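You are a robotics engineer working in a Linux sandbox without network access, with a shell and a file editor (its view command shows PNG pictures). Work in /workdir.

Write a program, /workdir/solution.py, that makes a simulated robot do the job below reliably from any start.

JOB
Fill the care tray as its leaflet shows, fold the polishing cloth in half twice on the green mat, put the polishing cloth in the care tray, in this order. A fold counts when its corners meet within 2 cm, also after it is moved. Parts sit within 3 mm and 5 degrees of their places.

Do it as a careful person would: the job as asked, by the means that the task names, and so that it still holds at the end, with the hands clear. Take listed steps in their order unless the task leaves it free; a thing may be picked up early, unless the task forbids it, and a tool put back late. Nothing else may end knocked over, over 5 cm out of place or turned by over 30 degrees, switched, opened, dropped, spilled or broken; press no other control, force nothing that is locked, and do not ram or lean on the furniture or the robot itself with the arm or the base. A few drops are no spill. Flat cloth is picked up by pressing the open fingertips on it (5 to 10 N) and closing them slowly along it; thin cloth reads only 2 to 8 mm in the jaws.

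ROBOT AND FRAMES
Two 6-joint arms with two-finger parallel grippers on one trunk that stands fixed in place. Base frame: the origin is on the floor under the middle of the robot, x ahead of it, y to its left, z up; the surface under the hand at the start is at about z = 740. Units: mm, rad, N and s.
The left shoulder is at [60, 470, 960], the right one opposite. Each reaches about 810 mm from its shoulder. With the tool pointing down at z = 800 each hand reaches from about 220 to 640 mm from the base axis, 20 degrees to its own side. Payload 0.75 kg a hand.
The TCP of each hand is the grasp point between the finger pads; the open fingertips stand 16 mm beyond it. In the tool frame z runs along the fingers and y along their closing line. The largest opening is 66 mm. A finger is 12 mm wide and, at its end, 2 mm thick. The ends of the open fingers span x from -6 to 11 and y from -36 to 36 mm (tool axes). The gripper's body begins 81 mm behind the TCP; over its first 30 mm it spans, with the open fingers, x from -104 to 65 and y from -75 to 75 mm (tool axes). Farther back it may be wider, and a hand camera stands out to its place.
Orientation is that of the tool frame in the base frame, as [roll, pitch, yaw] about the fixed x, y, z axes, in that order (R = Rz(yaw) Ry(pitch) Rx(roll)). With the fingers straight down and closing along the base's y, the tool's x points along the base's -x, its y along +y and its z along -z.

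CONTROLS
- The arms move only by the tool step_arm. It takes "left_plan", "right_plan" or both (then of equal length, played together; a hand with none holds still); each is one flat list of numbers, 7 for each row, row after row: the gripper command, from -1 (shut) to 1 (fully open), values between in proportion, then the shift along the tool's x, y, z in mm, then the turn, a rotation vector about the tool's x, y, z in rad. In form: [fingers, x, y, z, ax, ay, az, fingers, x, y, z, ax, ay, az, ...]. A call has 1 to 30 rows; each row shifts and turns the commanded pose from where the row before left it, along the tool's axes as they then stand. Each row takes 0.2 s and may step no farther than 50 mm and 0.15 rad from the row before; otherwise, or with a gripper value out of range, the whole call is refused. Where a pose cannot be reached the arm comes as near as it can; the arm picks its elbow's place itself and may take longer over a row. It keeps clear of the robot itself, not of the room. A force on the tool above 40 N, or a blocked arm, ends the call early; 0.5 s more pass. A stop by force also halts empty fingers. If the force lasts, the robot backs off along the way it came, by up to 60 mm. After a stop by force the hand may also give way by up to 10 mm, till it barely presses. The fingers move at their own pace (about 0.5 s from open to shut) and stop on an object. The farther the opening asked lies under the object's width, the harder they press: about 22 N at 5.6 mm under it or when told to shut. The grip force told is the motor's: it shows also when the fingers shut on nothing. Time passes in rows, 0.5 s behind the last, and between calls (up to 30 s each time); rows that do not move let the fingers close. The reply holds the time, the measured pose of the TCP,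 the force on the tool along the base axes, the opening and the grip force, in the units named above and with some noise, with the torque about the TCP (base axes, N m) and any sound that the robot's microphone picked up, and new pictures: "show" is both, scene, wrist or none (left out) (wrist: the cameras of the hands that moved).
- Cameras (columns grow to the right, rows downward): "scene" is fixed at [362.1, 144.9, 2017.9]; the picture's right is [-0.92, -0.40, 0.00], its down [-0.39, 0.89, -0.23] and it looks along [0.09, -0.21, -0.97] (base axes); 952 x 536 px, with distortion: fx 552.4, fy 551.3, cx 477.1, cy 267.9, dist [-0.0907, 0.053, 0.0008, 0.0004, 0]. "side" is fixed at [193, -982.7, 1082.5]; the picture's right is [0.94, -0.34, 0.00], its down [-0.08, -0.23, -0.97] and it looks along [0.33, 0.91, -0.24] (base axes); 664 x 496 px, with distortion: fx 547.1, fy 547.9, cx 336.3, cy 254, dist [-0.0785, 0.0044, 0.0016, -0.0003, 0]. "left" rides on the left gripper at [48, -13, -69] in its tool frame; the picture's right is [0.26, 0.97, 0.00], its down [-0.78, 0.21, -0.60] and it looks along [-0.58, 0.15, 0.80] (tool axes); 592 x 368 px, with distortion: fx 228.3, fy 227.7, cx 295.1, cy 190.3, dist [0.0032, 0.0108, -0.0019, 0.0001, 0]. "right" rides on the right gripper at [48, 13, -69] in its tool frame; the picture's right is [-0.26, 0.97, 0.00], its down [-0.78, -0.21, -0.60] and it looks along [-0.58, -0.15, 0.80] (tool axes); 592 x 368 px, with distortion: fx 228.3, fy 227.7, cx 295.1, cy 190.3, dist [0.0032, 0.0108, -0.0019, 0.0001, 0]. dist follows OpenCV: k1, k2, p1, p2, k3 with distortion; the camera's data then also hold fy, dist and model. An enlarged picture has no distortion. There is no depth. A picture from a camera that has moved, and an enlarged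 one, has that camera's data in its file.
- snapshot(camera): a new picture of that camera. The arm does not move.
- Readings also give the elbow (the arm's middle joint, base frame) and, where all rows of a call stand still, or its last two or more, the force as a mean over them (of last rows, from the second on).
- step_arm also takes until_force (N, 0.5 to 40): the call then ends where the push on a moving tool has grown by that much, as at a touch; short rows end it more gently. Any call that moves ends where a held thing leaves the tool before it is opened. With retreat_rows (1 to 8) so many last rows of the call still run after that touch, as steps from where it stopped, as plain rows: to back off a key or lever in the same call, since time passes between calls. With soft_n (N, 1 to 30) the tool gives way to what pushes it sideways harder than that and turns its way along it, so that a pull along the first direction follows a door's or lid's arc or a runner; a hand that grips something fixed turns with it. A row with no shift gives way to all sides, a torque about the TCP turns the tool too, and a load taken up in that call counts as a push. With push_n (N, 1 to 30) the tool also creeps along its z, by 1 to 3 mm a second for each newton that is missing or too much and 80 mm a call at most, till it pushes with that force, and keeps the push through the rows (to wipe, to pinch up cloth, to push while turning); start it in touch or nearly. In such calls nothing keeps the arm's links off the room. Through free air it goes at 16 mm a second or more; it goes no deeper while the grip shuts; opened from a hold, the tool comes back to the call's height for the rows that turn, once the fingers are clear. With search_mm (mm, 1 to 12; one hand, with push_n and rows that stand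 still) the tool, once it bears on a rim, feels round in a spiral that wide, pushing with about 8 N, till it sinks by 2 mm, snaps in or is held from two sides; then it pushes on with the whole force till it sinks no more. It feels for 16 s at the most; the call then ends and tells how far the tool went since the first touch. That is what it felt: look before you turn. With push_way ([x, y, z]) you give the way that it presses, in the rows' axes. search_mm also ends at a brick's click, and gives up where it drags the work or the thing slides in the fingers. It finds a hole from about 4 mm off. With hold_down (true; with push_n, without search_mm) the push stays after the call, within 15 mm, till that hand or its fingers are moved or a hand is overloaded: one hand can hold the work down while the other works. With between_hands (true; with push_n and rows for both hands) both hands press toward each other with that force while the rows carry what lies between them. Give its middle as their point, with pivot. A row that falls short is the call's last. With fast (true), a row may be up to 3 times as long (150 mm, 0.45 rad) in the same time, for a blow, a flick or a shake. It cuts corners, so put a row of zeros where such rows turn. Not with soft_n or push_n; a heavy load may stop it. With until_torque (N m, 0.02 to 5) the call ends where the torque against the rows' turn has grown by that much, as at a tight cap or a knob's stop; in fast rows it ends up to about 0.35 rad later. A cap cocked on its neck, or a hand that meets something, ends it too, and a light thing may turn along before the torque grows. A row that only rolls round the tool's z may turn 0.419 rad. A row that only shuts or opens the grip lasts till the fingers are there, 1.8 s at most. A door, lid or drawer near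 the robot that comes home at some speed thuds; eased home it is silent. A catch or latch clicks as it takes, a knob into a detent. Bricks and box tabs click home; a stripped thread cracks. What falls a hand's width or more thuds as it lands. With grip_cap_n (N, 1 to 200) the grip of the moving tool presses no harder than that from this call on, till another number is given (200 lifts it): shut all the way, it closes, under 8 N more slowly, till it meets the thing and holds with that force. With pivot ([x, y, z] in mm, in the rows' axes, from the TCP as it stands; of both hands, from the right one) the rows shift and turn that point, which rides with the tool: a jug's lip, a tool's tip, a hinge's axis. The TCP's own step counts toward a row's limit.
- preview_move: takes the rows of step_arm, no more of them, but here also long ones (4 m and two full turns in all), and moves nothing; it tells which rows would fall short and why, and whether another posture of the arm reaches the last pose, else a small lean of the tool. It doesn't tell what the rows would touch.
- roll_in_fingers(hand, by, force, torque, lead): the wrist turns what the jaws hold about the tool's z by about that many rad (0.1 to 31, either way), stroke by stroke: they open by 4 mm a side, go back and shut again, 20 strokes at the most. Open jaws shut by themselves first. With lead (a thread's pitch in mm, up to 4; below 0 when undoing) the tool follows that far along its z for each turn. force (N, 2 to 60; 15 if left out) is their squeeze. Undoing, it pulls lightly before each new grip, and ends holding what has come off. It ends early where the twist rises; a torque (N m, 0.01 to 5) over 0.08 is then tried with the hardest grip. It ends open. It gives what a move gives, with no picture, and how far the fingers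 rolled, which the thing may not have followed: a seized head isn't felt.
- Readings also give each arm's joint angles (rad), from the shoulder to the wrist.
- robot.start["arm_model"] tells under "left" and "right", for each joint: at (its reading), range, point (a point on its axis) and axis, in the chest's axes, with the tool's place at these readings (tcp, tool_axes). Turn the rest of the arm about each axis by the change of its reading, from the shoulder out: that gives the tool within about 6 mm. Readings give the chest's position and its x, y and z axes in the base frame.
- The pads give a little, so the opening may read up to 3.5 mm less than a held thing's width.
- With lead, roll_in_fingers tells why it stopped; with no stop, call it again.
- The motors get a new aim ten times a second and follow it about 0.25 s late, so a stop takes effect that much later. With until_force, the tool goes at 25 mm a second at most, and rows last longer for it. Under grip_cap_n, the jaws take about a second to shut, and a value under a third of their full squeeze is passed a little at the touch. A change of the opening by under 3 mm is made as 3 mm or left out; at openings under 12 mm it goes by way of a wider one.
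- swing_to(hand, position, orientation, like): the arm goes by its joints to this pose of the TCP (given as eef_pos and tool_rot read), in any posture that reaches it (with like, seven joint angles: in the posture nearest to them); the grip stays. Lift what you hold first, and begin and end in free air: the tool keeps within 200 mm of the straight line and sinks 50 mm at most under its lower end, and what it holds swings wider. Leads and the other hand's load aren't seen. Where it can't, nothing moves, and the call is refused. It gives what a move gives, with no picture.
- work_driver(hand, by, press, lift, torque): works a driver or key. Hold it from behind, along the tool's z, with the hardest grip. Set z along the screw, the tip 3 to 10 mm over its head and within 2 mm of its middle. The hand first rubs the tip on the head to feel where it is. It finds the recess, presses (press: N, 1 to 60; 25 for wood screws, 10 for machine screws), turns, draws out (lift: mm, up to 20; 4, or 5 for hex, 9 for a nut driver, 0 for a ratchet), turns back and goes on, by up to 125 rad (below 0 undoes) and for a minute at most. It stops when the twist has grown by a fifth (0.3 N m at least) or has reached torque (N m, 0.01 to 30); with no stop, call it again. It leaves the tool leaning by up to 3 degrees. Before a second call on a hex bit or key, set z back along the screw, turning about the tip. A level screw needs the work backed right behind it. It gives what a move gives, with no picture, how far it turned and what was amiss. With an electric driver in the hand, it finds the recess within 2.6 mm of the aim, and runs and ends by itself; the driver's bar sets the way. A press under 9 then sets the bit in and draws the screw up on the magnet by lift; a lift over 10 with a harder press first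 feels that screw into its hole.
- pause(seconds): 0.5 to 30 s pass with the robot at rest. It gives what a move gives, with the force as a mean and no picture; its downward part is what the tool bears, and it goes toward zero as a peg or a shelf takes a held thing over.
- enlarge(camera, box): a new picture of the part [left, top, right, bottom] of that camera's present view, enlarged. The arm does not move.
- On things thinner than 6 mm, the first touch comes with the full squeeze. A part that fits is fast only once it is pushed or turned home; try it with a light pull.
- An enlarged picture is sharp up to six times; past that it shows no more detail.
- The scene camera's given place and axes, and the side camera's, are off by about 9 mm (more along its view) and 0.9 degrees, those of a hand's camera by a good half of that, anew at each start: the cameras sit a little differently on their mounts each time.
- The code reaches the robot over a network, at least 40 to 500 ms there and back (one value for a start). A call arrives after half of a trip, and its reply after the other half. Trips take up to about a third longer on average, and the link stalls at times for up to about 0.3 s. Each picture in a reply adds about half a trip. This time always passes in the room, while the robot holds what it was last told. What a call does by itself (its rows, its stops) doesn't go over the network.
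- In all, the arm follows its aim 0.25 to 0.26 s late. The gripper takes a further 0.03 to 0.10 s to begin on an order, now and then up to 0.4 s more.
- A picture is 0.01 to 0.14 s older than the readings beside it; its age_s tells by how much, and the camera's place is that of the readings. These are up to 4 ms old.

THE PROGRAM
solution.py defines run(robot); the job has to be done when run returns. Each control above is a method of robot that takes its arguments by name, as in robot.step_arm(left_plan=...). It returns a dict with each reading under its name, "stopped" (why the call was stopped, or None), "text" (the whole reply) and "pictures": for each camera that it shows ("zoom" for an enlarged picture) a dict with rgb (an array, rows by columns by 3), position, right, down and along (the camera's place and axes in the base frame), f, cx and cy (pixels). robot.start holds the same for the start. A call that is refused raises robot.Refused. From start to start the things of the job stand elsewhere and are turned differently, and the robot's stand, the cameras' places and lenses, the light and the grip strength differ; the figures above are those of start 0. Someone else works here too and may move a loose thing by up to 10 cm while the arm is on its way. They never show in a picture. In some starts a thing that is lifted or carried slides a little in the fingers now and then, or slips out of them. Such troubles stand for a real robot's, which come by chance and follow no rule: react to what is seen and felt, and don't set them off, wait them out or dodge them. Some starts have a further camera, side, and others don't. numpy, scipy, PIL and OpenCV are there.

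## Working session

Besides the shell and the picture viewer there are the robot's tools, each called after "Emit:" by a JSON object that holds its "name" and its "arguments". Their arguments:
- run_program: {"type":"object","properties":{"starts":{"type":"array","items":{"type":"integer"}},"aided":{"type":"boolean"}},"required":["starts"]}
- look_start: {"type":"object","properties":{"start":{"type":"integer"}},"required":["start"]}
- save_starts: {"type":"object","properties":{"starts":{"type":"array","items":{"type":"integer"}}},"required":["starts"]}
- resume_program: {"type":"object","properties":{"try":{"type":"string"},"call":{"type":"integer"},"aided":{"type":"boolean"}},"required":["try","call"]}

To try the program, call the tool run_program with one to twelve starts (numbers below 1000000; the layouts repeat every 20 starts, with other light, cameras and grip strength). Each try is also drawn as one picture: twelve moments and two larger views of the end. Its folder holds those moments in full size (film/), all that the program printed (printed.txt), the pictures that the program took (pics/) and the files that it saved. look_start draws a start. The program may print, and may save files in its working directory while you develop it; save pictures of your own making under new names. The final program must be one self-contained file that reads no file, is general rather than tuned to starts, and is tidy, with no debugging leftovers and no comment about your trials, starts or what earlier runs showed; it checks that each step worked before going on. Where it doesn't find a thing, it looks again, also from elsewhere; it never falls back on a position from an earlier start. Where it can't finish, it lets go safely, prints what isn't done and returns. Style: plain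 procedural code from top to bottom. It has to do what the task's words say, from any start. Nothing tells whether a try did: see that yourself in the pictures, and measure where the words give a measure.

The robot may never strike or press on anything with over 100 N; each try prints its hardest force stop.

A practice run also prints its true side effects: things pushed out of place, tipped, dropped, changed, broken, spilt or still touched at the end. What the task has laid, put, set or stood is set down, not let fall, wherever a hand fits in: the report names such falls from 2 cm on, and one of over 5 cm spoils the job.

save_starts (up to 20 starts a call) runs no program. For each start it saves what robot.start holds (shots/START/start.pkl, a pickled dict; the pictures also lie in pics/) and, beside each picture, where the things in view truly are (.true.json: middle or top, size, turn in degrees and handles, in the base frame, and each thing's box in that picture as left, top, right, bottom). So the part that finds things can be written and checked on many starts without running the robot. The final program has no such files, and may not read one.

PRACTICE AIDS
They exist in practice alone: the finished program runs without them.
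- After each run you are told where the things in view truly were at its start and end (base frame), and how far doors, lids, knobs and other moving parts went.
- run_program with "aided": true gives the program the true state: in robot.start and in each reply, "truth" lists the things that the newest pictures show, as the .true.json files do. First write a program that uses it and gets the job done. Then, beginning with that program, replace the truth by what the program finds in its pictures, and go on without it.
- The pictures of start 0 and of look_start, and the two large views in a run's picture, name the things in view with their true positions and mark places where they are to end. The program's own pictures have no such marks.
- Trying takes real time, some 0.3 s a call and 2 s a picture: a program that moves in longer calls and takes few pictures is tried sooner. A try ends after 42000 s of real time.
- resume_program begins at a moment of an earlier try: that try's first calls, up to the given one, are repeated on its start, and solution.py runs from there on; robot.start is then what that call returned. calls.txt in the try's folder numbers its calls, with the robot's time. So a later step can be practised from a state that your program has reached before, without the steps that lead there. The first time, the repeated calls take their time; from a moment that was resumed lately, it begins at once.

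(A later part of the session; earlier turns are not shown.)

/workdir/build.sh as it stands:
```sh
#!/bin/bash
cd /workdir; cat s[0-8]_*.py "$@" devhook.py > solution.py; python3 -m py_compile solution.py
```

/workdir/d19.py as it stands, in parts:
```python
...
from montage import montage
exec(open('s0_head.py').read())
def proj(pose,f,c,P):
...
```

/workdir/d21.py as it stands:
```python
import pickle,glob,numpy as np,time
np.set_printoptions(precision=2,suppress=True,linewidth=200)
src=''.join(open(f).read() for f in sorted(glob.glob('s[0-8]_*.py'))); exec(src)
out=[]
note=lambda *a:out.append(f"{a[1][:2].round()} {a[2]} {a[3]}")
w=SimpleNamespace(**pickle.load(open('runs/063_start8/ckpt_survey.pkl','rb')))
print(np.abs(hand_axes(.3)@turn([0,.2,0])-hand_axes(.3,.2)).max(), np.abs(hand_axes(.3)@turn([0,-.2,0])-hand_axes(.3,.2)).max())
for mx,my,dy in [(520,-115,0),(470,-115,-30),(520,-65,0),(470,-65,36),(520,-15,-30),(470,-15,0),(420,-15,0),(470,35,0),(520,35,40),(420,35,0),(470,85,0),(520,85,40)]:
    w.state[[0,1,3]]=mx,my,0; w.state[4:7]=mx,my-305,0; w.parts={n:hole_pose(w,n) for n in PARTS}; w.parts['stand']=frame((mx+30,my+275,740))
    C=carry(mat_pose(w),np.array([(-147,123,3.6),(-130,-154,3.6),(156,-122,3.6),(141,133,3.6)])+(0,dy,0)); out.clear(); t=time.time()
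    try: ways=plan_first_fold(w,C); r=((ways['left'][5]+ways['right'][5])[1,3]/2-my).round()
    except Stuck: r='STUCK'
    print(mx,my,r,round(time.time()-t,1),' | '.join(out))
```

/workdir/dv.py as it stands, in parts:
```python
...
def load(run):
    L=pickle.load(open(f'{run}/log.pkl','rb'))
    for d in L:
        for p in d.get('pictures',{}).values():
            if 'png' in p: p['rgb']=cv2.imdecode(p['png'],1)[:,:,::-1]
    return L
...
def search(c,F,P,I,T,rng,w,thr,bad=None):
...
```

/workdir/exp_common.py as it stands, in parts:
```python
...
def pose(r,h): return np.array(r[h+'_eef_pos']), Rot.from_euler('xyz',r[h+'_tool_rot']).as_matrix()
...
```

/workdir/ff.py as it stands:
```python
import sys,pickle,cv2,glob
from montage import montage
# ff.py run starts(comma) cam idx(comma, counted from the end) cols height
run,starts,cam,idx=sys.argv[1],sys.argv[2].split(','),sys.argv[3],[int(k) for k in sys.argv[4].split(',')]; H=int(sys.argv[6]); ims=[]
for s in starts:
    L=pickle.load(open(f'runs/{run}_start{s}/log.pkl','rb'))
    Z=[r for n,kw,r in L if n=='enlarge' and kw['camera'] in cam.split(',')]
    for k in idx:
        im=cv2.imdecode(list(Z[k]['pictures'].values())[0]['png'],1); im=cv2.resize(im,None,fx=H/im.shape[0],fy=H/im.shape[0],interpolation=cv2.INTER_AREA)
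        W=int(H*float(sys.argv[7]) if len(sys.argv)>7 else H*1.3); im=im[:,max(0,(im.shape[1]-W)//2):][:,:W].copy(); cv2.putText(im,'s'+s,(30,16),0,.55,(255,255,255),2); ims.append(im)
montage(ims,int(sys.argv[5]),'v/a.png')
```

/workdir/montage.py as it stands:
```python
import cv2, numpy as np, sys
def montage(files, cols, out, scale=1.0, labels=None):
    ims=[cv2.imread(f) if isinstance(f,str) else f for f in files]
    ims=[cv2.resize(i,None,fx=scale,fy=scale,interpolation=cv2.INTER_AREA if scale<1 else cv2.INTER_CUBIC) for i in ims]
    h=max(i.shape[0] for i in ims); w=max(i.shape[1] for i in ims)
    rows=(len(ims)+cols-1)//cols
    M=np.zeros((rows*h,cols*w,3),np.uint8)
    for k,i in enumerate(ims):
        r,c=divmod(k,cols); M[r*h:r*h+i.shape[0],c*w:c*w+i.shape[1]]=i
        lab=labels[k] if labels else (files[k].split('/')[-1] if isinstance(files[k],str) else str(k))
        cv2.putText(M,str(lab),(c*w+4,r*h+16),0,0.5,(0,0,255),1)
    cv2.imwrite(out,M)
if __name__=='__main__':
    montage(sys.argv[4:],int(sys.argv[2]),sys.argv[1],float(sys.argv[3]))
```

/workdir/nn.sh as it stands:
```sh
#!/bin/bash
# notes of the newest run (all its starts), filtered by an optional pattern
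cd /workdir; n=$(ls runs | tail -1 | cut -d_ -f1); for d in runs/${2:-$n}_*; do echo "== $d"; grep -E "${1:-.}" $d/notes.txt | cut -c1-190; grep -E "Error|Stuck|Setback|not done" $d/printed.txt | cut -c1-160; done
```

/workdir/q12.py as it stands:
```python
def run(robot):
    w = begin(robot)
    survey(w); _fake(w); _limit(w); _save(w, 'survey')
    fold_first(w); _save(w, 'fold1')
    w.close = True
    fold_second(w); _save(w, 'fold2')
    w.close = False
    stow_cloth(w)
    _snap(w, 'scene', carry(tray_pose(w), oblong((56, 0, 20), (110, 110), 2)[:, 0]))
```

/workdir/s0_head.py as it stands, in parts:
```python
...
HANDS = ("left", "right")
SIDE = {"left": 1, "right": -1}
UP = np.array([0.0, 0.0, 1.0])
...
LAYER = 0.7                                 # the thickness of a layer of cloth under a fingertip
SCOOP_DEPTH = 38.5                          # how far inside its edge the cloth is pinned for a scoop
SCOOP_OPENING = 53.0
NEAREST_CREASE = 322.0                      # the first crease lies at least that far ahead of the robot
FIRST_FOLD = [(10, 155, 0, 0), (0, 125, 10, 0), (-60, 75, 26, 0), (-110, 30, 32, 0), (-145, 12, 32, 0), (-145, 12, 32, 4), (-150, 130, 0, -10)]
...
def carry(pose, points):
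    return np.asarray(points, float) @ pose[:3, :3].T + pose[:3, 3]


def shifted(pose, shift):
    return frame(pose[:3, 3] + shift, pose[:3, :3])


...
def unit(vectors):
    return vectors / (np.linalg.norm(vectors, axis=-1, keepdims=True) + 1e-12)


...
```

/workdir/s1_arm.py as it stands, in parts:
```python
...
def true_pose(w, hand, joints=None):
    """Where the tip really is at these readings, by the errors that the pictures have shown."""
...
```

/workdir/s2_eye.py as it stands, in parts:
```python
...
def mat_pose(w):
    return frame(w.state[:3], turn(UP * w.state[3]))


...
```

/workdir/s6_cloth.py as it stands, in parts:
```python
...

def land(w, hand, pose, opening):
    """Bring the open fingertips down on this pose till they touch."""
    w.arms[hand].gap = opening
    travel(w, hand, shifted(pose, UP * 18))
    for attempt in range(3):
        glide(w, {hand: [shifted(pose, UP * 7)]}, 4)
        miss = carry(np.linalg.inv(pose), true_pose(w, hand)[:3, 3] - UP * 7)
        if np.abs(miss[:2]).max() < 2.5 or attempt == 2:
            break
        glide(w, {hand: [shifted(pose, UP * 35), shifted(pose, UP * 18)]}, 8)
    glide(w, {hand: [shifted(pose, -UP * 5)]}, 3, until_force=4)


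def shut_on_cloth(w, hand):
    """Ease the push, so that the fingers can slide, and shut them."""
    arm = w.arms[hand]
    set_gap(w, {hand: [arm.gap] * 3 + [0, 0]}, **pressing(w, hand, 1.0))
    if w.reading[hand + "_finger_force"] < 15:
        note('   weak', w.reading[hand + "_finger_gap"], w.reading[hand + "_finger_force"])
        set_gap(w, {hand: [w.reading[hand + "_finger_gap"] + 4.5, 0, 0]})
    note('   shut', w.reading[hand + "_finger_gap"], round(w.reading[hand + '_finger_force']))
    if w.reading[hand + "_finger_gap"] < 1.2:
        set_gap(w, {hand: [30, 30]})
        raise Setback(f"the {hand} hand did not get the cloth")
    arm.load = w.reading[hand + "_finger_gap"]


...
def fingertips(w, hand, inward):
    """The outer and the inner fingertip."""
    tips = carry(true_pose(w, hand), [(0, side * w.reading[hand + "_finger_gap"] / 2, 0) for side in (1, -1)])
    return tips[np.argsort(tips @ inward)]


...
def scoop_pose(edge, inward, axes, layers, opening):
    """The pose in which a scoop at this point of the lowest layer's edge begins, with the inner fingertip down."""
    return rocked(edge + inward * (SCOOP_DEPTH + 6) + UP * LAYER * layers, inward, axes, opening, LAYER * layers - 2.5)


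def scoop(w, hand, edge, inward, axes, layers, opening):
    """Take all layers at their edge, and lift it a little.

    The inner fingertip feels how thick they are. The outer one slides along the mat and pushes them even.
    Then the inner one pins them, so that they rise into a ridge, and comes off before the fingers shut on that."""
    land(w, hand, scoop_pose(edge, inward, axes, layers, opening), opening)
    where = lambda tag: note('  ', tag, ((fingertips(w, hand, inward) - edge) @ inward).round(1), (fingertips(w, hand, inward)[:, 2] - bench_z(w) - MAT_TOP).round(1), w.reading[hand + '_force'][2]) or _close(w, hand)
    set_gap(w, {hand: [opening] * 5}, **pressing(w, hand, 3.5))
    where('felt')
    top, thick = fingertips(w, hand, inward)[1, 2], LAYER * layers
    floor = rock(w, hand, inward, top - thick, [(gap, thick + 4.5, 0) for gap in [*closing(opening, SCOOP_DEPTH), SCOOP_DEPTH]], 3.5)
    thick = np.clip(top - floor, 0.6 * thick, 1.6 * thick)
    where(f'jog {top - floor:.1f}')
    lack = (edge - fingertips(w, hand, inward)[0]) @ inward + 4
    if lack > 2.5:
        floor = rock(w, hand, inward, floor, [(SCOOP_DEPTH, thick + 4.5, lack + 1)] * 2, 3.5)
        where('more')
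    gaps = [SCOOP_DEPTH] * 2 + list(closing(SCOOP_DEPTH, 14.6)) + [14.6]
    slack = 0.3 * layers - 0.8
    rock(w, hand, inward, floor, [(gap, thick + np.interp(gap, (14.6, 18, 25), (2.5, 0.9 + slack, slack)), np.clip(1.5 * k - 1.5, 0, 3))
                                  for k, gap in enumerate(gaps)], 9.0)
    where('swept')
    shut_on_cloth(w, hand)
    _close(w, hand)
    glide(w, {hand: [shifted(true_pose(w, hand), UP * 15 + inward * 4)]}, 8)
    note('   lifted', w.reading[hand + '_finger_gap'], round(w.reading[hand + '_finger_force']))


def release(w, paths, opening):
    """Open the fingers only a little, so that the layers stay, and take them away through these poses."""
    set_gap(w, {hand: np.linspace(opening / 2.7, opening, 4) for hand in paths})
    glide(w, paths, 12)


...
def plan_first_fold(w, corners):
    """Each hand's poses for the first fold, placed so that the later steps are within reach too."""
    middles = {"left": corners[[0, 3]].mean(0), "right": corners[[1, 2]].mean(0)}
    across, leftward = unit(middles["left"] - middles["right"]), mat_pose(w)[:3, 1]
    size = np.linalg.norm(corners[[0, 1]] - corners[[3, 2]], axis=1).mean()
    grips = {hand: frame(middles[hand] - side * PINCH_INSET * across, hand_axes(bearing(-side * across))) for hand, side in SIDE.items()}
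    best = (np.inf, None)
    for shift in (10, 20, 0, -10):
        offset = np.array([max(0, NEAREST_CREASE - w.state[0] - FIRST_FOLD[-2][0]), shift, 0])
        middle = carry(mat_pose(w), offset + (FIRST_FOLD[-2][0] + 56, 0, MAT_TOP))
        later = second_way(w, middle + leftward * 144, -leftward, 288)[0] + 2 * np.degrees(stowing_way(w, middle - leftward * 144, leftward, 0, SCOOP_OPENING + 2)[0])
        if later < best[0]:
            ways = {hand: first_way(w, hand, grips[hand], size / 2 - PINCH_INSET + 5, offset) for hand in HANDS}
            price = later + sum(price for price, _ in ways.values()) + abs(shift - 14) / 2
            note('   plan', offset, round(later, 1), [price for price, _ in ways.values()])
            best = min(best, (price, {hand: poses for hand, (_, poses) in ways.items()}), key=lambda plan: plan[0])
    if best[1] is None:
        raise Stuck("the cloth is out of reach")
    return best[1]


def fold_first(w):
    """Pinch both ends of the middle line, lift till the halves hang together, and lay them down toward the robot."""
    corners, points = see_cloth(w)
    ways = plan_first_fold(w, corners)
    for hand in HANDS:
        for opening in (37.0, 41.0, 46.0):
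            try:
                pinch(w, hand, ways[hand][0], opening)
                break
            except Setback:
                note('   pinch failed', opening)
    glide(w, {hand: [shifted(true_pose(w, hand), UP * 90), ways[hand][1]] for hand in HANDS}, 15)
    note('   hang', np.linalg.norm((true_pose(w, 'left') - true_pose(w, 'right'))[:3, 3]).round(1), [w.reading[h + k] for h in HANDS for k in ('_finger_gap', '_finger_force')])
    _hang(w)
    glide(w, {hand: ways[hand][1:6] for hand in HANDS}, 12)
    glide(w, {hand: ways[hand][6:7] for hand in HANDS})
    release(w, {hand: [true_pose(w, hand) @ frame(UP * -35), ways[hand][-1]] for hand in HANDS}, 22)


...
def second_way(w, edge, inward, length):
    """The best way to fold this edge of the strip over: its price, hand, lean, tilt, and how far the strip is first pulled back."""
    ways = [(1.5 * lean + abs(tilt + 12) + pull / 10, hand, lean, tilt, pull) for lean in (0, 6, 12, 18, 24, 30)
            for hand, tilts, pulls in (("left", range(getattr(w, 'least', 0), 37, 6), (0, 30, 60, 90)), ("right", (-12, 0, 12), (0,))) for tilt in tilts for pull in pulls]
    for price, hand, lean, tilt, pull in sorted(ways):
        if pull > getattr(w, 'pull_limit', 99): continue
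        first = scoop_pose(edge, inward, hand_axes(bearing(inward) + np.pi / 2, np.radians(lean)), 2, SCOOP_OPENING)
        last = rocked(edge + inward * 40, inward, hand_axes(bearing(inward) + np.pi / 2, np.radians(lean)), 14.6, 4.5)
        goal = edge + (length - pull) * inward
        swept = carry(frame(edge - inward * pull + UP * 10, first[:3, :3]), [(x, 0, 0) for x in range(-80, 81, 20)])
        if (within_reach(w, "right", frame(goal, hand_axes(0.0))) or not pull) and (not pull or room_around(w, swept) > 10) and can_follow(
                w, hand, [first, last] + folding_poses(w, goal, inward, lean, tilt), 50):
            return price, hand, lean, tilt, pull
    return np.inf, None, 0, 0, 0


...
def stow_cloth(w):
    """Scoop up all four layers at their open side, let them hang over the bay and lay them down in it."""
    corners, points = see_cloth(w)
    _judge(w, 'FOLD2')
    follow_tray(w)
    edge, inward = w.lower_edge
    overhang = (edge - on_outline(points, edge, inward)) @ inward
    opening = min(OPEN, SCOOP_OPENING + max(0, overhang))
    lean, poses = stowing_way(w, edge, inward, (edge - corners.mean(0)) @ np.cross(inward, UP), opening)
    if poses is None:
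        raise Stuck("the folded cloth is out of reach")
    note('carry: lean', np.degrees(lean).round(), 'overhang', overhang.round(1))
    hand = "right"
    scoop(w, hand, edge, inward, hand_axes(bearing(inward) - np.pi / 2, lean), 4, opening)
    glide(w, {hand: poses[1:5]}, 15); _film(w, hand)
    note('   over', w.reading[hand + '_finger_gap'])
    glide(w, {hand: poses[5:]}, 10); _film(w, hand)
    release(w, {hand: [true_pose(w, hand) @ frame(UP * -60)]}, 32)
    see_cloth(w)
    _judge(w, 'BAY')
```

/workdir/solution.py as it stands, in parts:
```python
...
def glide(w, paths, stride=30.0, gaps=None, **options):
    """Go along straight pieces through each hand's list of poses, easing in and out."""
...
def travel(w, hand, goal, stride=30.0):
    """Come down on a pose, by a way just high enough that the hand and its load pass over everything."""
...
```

View /workdir/v/a.png

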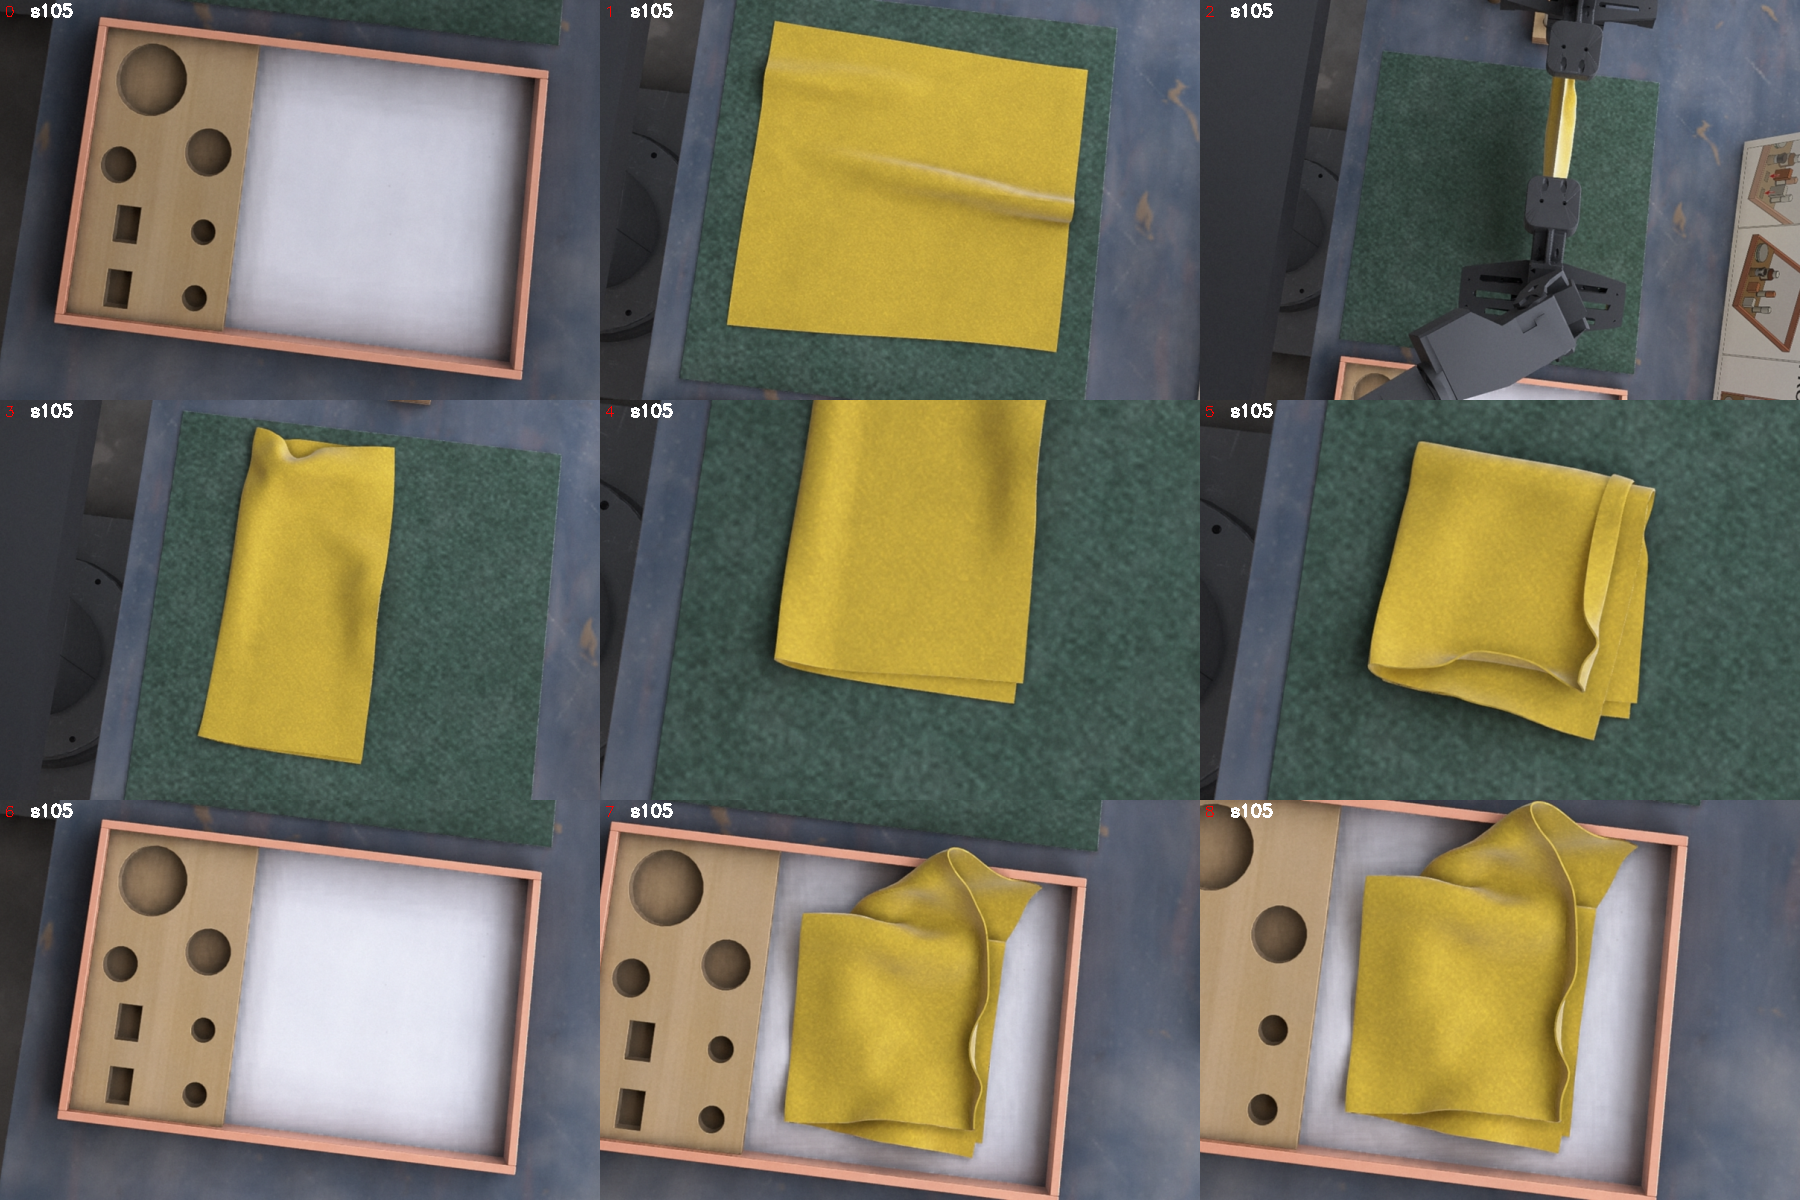

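```bash
cd /workdir && python3 ff.py 074 105 left -4,-3,-2,-1 4 330 1.4; ./nn.sh 'HANG|weak|hang' 072 | grep -v == | cut -c1-100 | paste - - | head -30;  ./nn.sh 'HANG' 073 | grep -v == | cut -c19-100 | paste - - - -
```

```text
   weak 2.7 3.3	   hang 248.0 [2.4, 22.2, 2.2, 17.2]
   HANG near, far [135, 133, 135, 133]	carry: lean 0.0 overhang 0.2
   weak 7.4 9.1	   hang 249.6 [2.0, 31.6, 2.0, 32.2]
   HANG near, far [133, 131, 134, 132]	carry: lean 0.0 overhang -0.7
   weak 2.8 4.3	   hang 248.0 [2.3, 24.0, 2.1, 22.8]
   HANG near, far [133, 131, 134, 133]	carry: lean 0.0 overhang -2.4
   hang 245.8 [2.4, 32.6, 2.1, 32.7]	   HANG near, far [134, 132, 133, 132]
carry: lean 0.0 overhang -1.5	   weak 2.8 5.9
   hang 247.2 [2.5, 24.6, 2.0, 33.1]	   HANG near, far [132, 132, 135, 133]
carry: lean 0.0 overhang -1.8	   weak 2.7 4.6
   hang 245.0 [2.4, 22.2, 2.0, 30.3]	   HANG near, far [133, 129, 133, 132]
   weak 4.4 5.7	carry: lean 0.0 overhang -2.2
   weak 4.8 6.8	   hang 244.4 [1.9, 28.0, 1.9, 28.6]
   HANG near, far [133, 131, 134, 133]	carry: lean 0.0 overhang -1.8
   hang 244.8 [2.0, 33.4, 2.0, 33.3]	   HANG near, far [133, 130, 134, 133]
carry: lean 0.0 overhang -4.1	   weak 6.1 4.6
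   weak 2.5 6.9	   hang 245.1 [2.3, 32.4, 2.1, 26.4]
   HANG near, far [133, 132, 135, 134]	carry: lean 0.0 overhang -1.3
   weak 4.6 6.4	   hang 244.3 [2.1, 24.4, 2.1, 24.3]
   HANG near, far [134, 131, 135, 132]	carry: lean 0.0 overhang -0.9
   weak 2.5 7.2	   hang 247.1 [1.9, 24.9, 2.2, 29.1]
   HANG near, far [133, 131, 132, 130]	   weak 6.2 7.6
carry: lean 0.0 overhang -1.2	   hang 243.3 [2.0, 32.5, 2.0, 32.8]
   HANG near, far [133, 130, 133, 132]	carry: lean 0.0 overhang -2.0
   weak 4.7 4.5	
[133, 133, 134, 133]	[116, 132, 134, 132]	f"the {name or 'cloth'} slipped out of the {hand} hand")	: the cloth slipped out of the left hand
[133, 130, 134, 133]	[132, 129, 134, 132]	[134, 132, 135, 133]	[133, 133, 135, 133]
[132, 129, 134, 133]	stopped)	: stopped in row 2 (left hand): the force on the tool passed its limit at 63 N (th	[133, 131, 134, 133]
[131, 130, 134, 133]	[133, 132, 135, 134]	[133, 132, 135, 133]	
```

View /workdir/v/a.png

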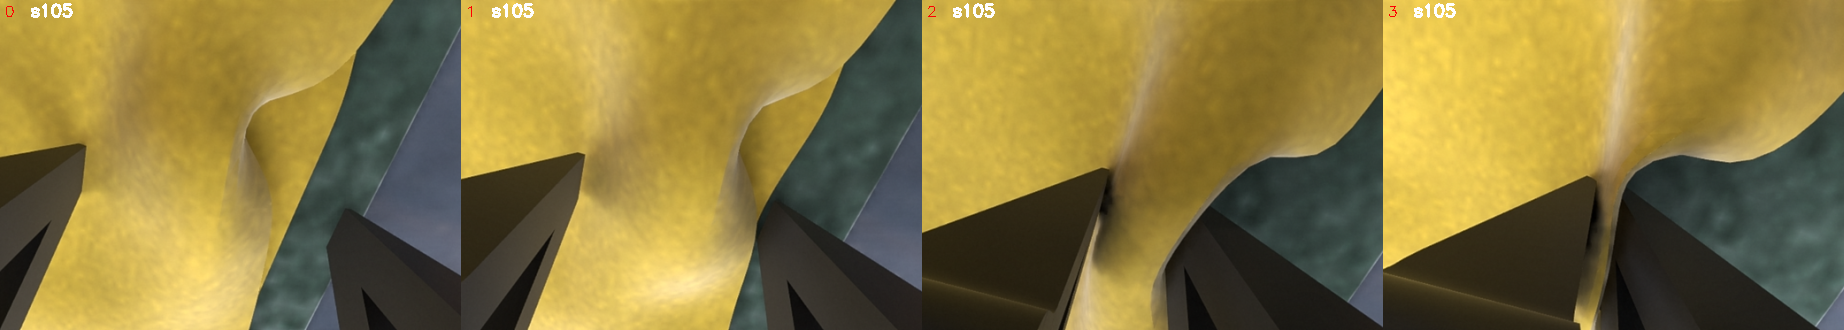

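```bash
cd /workdir && cat > d25.py <<'EOF'
import pickle,glob,sys,numpy as np,re
np.set_printoptions(precision=1,suppress=True,linewidth=200)
src=''.join(open(f).read() for f in sorted(glob.glob('s[0-8]_*.py'))); exec(src)
note=lambda *a:None
for pat in sys.argv[1:]:
  for d in sorted(glob.glob(f'runs/{pat}*')):
    w=SimpleNamespace(**pickle.load(open(d+'/ckpt_survey.pkl','rb'))); L=pickle.load(open(d+'/log.pkl','rb')); N=open(d+'/notes.txt').read()
    C=carry(mat_pose(w),np.c_[np.array(eval(re.search(r'cloth (\[\[.*\]\])',N)[1])),[3.6]*4]); M={'left':C[[0,3]].mean(0),'right':C[[1,2]].mean(0)}
    ac=unit(M['left']-M['right']); fw=np.cross(ac,UP); out=[]
    for hand in HANDS:
        ks=[i for i,(n,kw,r) in enumerate(L) if n=='step_arm' and hand+'_plan' in kw and kw.get('push_n')==9.0]
        if not ks: continue
        k=ks[0]; row=[]
        for j in (k-1,k,k+1):
            w.reading=L[j][2]; p=true_pose(w,hand); row.append(((p[:3,3]-M[hand])@np.c_[-SIDE[hand]*ac,fw]).round().astype(int).tolist())
        out.append(f"{hand[0]} lean {np.degrees(np.arccos(-p[2,2])):.0f} {row} {L[k+1][2][hand+'_finger_gap']}")
    h=re.search(r'hang ([\d.]+)',N); H=re.search(r'HANG near, far (.*)',N)
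    print(d[5:],' | '.join(out),h and h[1],H and H[1])
EOF
python3 d25.py 072 073 074
```

```text
072_start0 l lean 29 [[21, 0], [21, -1], [21, 1]] 14.4 | r lean 16 [[22, -1], [24, 1], [23, -2]] 2.7 248.0 [135, 133, 135, 133]
072_start1 l lean 21 [[23, 0], [25, 0], [22, -3]] 2.0 | r lean 16 [[22, 2], [23, -1], [22, -2]] 2.0 249.6 [133, 131, 134, 132]
072_start10 l lean 16 [[22, 1], [23, -1], [22, -1]] 2.8 | r lean 21 [[24, 2], [26, -2], [25, -1]] 2.1 248.0 [133, 131, 134, 133]
072_start13 l lean 17 [[23, 2], [24, 0], [24, 0]] 2.4 | r lean 17 [[22, -1], [24, -2], [23, -2]] 2.1 245.8 [134, 132, 133, 132]
072_start15 l lean 16 [[22, 1], [25, 2], [25, 1]] 2.8 | r lean 24 [[22, -2], [22, -2], [21, -2]] 2.0 247.2 [132, 132, 135, 133]
072_start16 l lean 16 [[23, 0], [24, -4], [22, -2]] 2.7 | r lean 17 [[24, 1], [25, 0], [25, 0]] 2.0 245.0 [133, 129, 133, 132]
072_start17 l lean 17 [[23, 1], [25, 0], [25, -1]] 13.0 | r lean 16 [[22, 0], [26, -1], [25, -1]] 1.9 244.4 [133, 131, 134, 133]
072_start18 l lean 17 [[24, 0], [26, -1], [24, -1]] 2.3 | r lean 17 [[24, 2], [26, 2], [26, 0]] 2.0 244.8 [133, 130, 134, 133]
072_start2 l lean 16 [[24, 3], [26, -2], [24, -1]] 2.3 | r lean 16 [[22, -1], [24, -2], [23, -1]] 2.5 245.1 [133, 132, 135, 134]
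072_start5 l lean 17 [[24, 1], [28, 0], [26, 0]] 2.1 | r lean 17 [[23, 0], [25, -1], [26, 0]] 2.1 244.3 [134, 131, 135, 132]
072_start8 l lean 17 [[23, 4], [27, 3], [25, 3]] 2.5 | r lean 21 [[21, 1], [21, -1], [21, 1]] 13.3 247.1 [133, 131, 132, 130]
072_start9 l lean 16 [[25, 2], [26, 0], [24, -2]] 2.0 | r lean 16 [[23, 3], [25, 1], [24, 1]] 2.0 243.3 [133, 130, 133, 132]Traceback (most recent call last):
  File "/workdir/d25.py", line 7, in <module>
    w=SimpleNamespace(**pickle.load(open(d+'/ckpt_survey.pkl','rb'))); L=pickle.load(open(d+'/log.pkl','rb')); N=open(d+'/notes.txt').read()
                                                                                     ~~~~^^^^^^^^^^^^^^^^^^^
FileNotFoundError: [Errno 2] No such file or directory: 'runs/073_start10/log.pkl'
```

```bash
cd /workdir && ls runs/073_*/log.pkl; ls -la runs/031_*/log.pkl runs/032_*/log.pkl 2>&1 | cut -c24-; sed -i "s|    w=SimpleNamespace(\*\*pickle|    if not glob.glob(d+'/log.pkl'): continue\n    w=SimpleNamespace(**pickle|" d25.py && python3 d25.py 073 074; df -h /workdir | tail -1
```

```text
runs/073_start12/log.pkl
runs/073_start4/log.pkl
t 38823135 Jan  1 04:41 runs/031_start25/log.pkl
t 37092190 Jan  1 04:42 runs/031_start7/log.pkl
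t 28930935 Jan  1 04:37 runs/031_start8/log.pkl
t 38770829 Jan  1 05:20 runs/032_start13/log.pkl
073_start12 l lean 17 [[23, 3], [26, 1], [25, 2]] 7.9 | r lean 17 [[22, 5], [24, 0], [25, 1]] 2.2 None None
073_start4 l lean 16 [[24, 4], [26, 1], [24, 1]] 2.0 | r lean 17 [[23, 1], [26, 0], [24, 1]] 2.0 243.6 [132, 129, 134, 133]
074_start105 l lean 16 [[23, 4], [25, 3], [23, 2]] 2.6 | r lean 17 [[24, -2], [25, -1], [24, -3]] 1.9 239.3 [128, 121, 134, 132]
/dev/vda        252G  7.9G   74G  10% /
```

```bash
cd /workdir && python3 - <<'EOF'
s=open('s6_cloth.py').read()
a=s.index('def land('); b=s.index('def shut_on_cloth')
s=s[:a]+'''def land(w, hand, pose, opening):
    """Bring the open fingertips down on this pose till they touch, and again if they are off it."""
    w.arms[hand].gap, aim = opening, pose
    travel(w, hand, shifted(pose, UP * 18))
    for attempt in range(4):
        if attempt:
            glide(w, {hand: [shifted(true_pose(w, hand), UP * 35), shifted(aim, UP * 18)]}, 8)
        glide(w, {hand: [shifted(aim, UP * 7)]}, 4)
        glide(w, {hand: [shifted(aim, -UP * 5)]}, 3, until_force=4)
        miss = (true_pose(w, hand) - pose)[:3, 3] * [1, 1, 0]
        note('   land', hand, (miss @ pose[:3, :2]).round(1))
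        if (np.abs(miss @ pose[:3, :2]) < (3.5, 2.2)).all():
            return
        aim = shifted(aim, -0.6 * miss)


'''+s[b:]
s=s.replace("SCOOP_DEPTH + 6) + UP","SCOOP_DEPTH[layers] + 6) + UP")
a=s.index('def scoop('); b=s.index('def release')
t=s[a:b].replace("SCOOP_DEPTH","depth").replace("top, thick = fingertips(w, hand, inward)[1, 2], LAYER * layers","top, thick, depth = fingertips(w, hand, inward)[1, 2], LAYER * layers, SCOOP_DEPTH[layers]").replace("thick + 4.5","thick + 6 - 0.75 * layers")
s=s[:a]+t+s[b:]
s=s.replace("2, SCOOP_OPENING)","2, SCOOP_DEPTH[2] + 15)").replace("SCOOP_OPENING + max","SCOOP_DEPTH[4] + 15 + max").replace("SCOOP_OPENING + 2","SCOOP_DEPTH[4] + 17").replace("(37.0, 41.0, 46.0)","(38.5, 41.0, 46.0)")
open('s6_cloth.py','w').write(s)
h=open('s0_head.py').read()
h=h.replace("SCOOP_DEPTH = 38.5                          # how far inside its edge the cloth is pinned for a scoop\nSCOOP_OPENING = 53.0\n","SCOOP_DEPTH = {2: 38.5, 4: 35.0}            # how far inside their edge so many layers are pinned for a scoop\n")
open('s0_head.py','w').write(h)
EOF
sed -i 's/    w.close = True/    w.close = False/' q12.py; ./build.sh q12.py; grep -n "SCOOP_OPENING" solution.py; python3 d21.py | head -3
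```

```text
0.39733866159012243 0.0
520 -115 -10.0 2.9 [  0 -10] 48.0 [32, 32]
470 -115 -10.0 2.2 [ 0 10] 48.0 [8, 24] | [ 0 20] 57.0 [8, 24] | [0 0] 39.0 [8, 24] | [  0 -10] 18.0 [8, 24]
```

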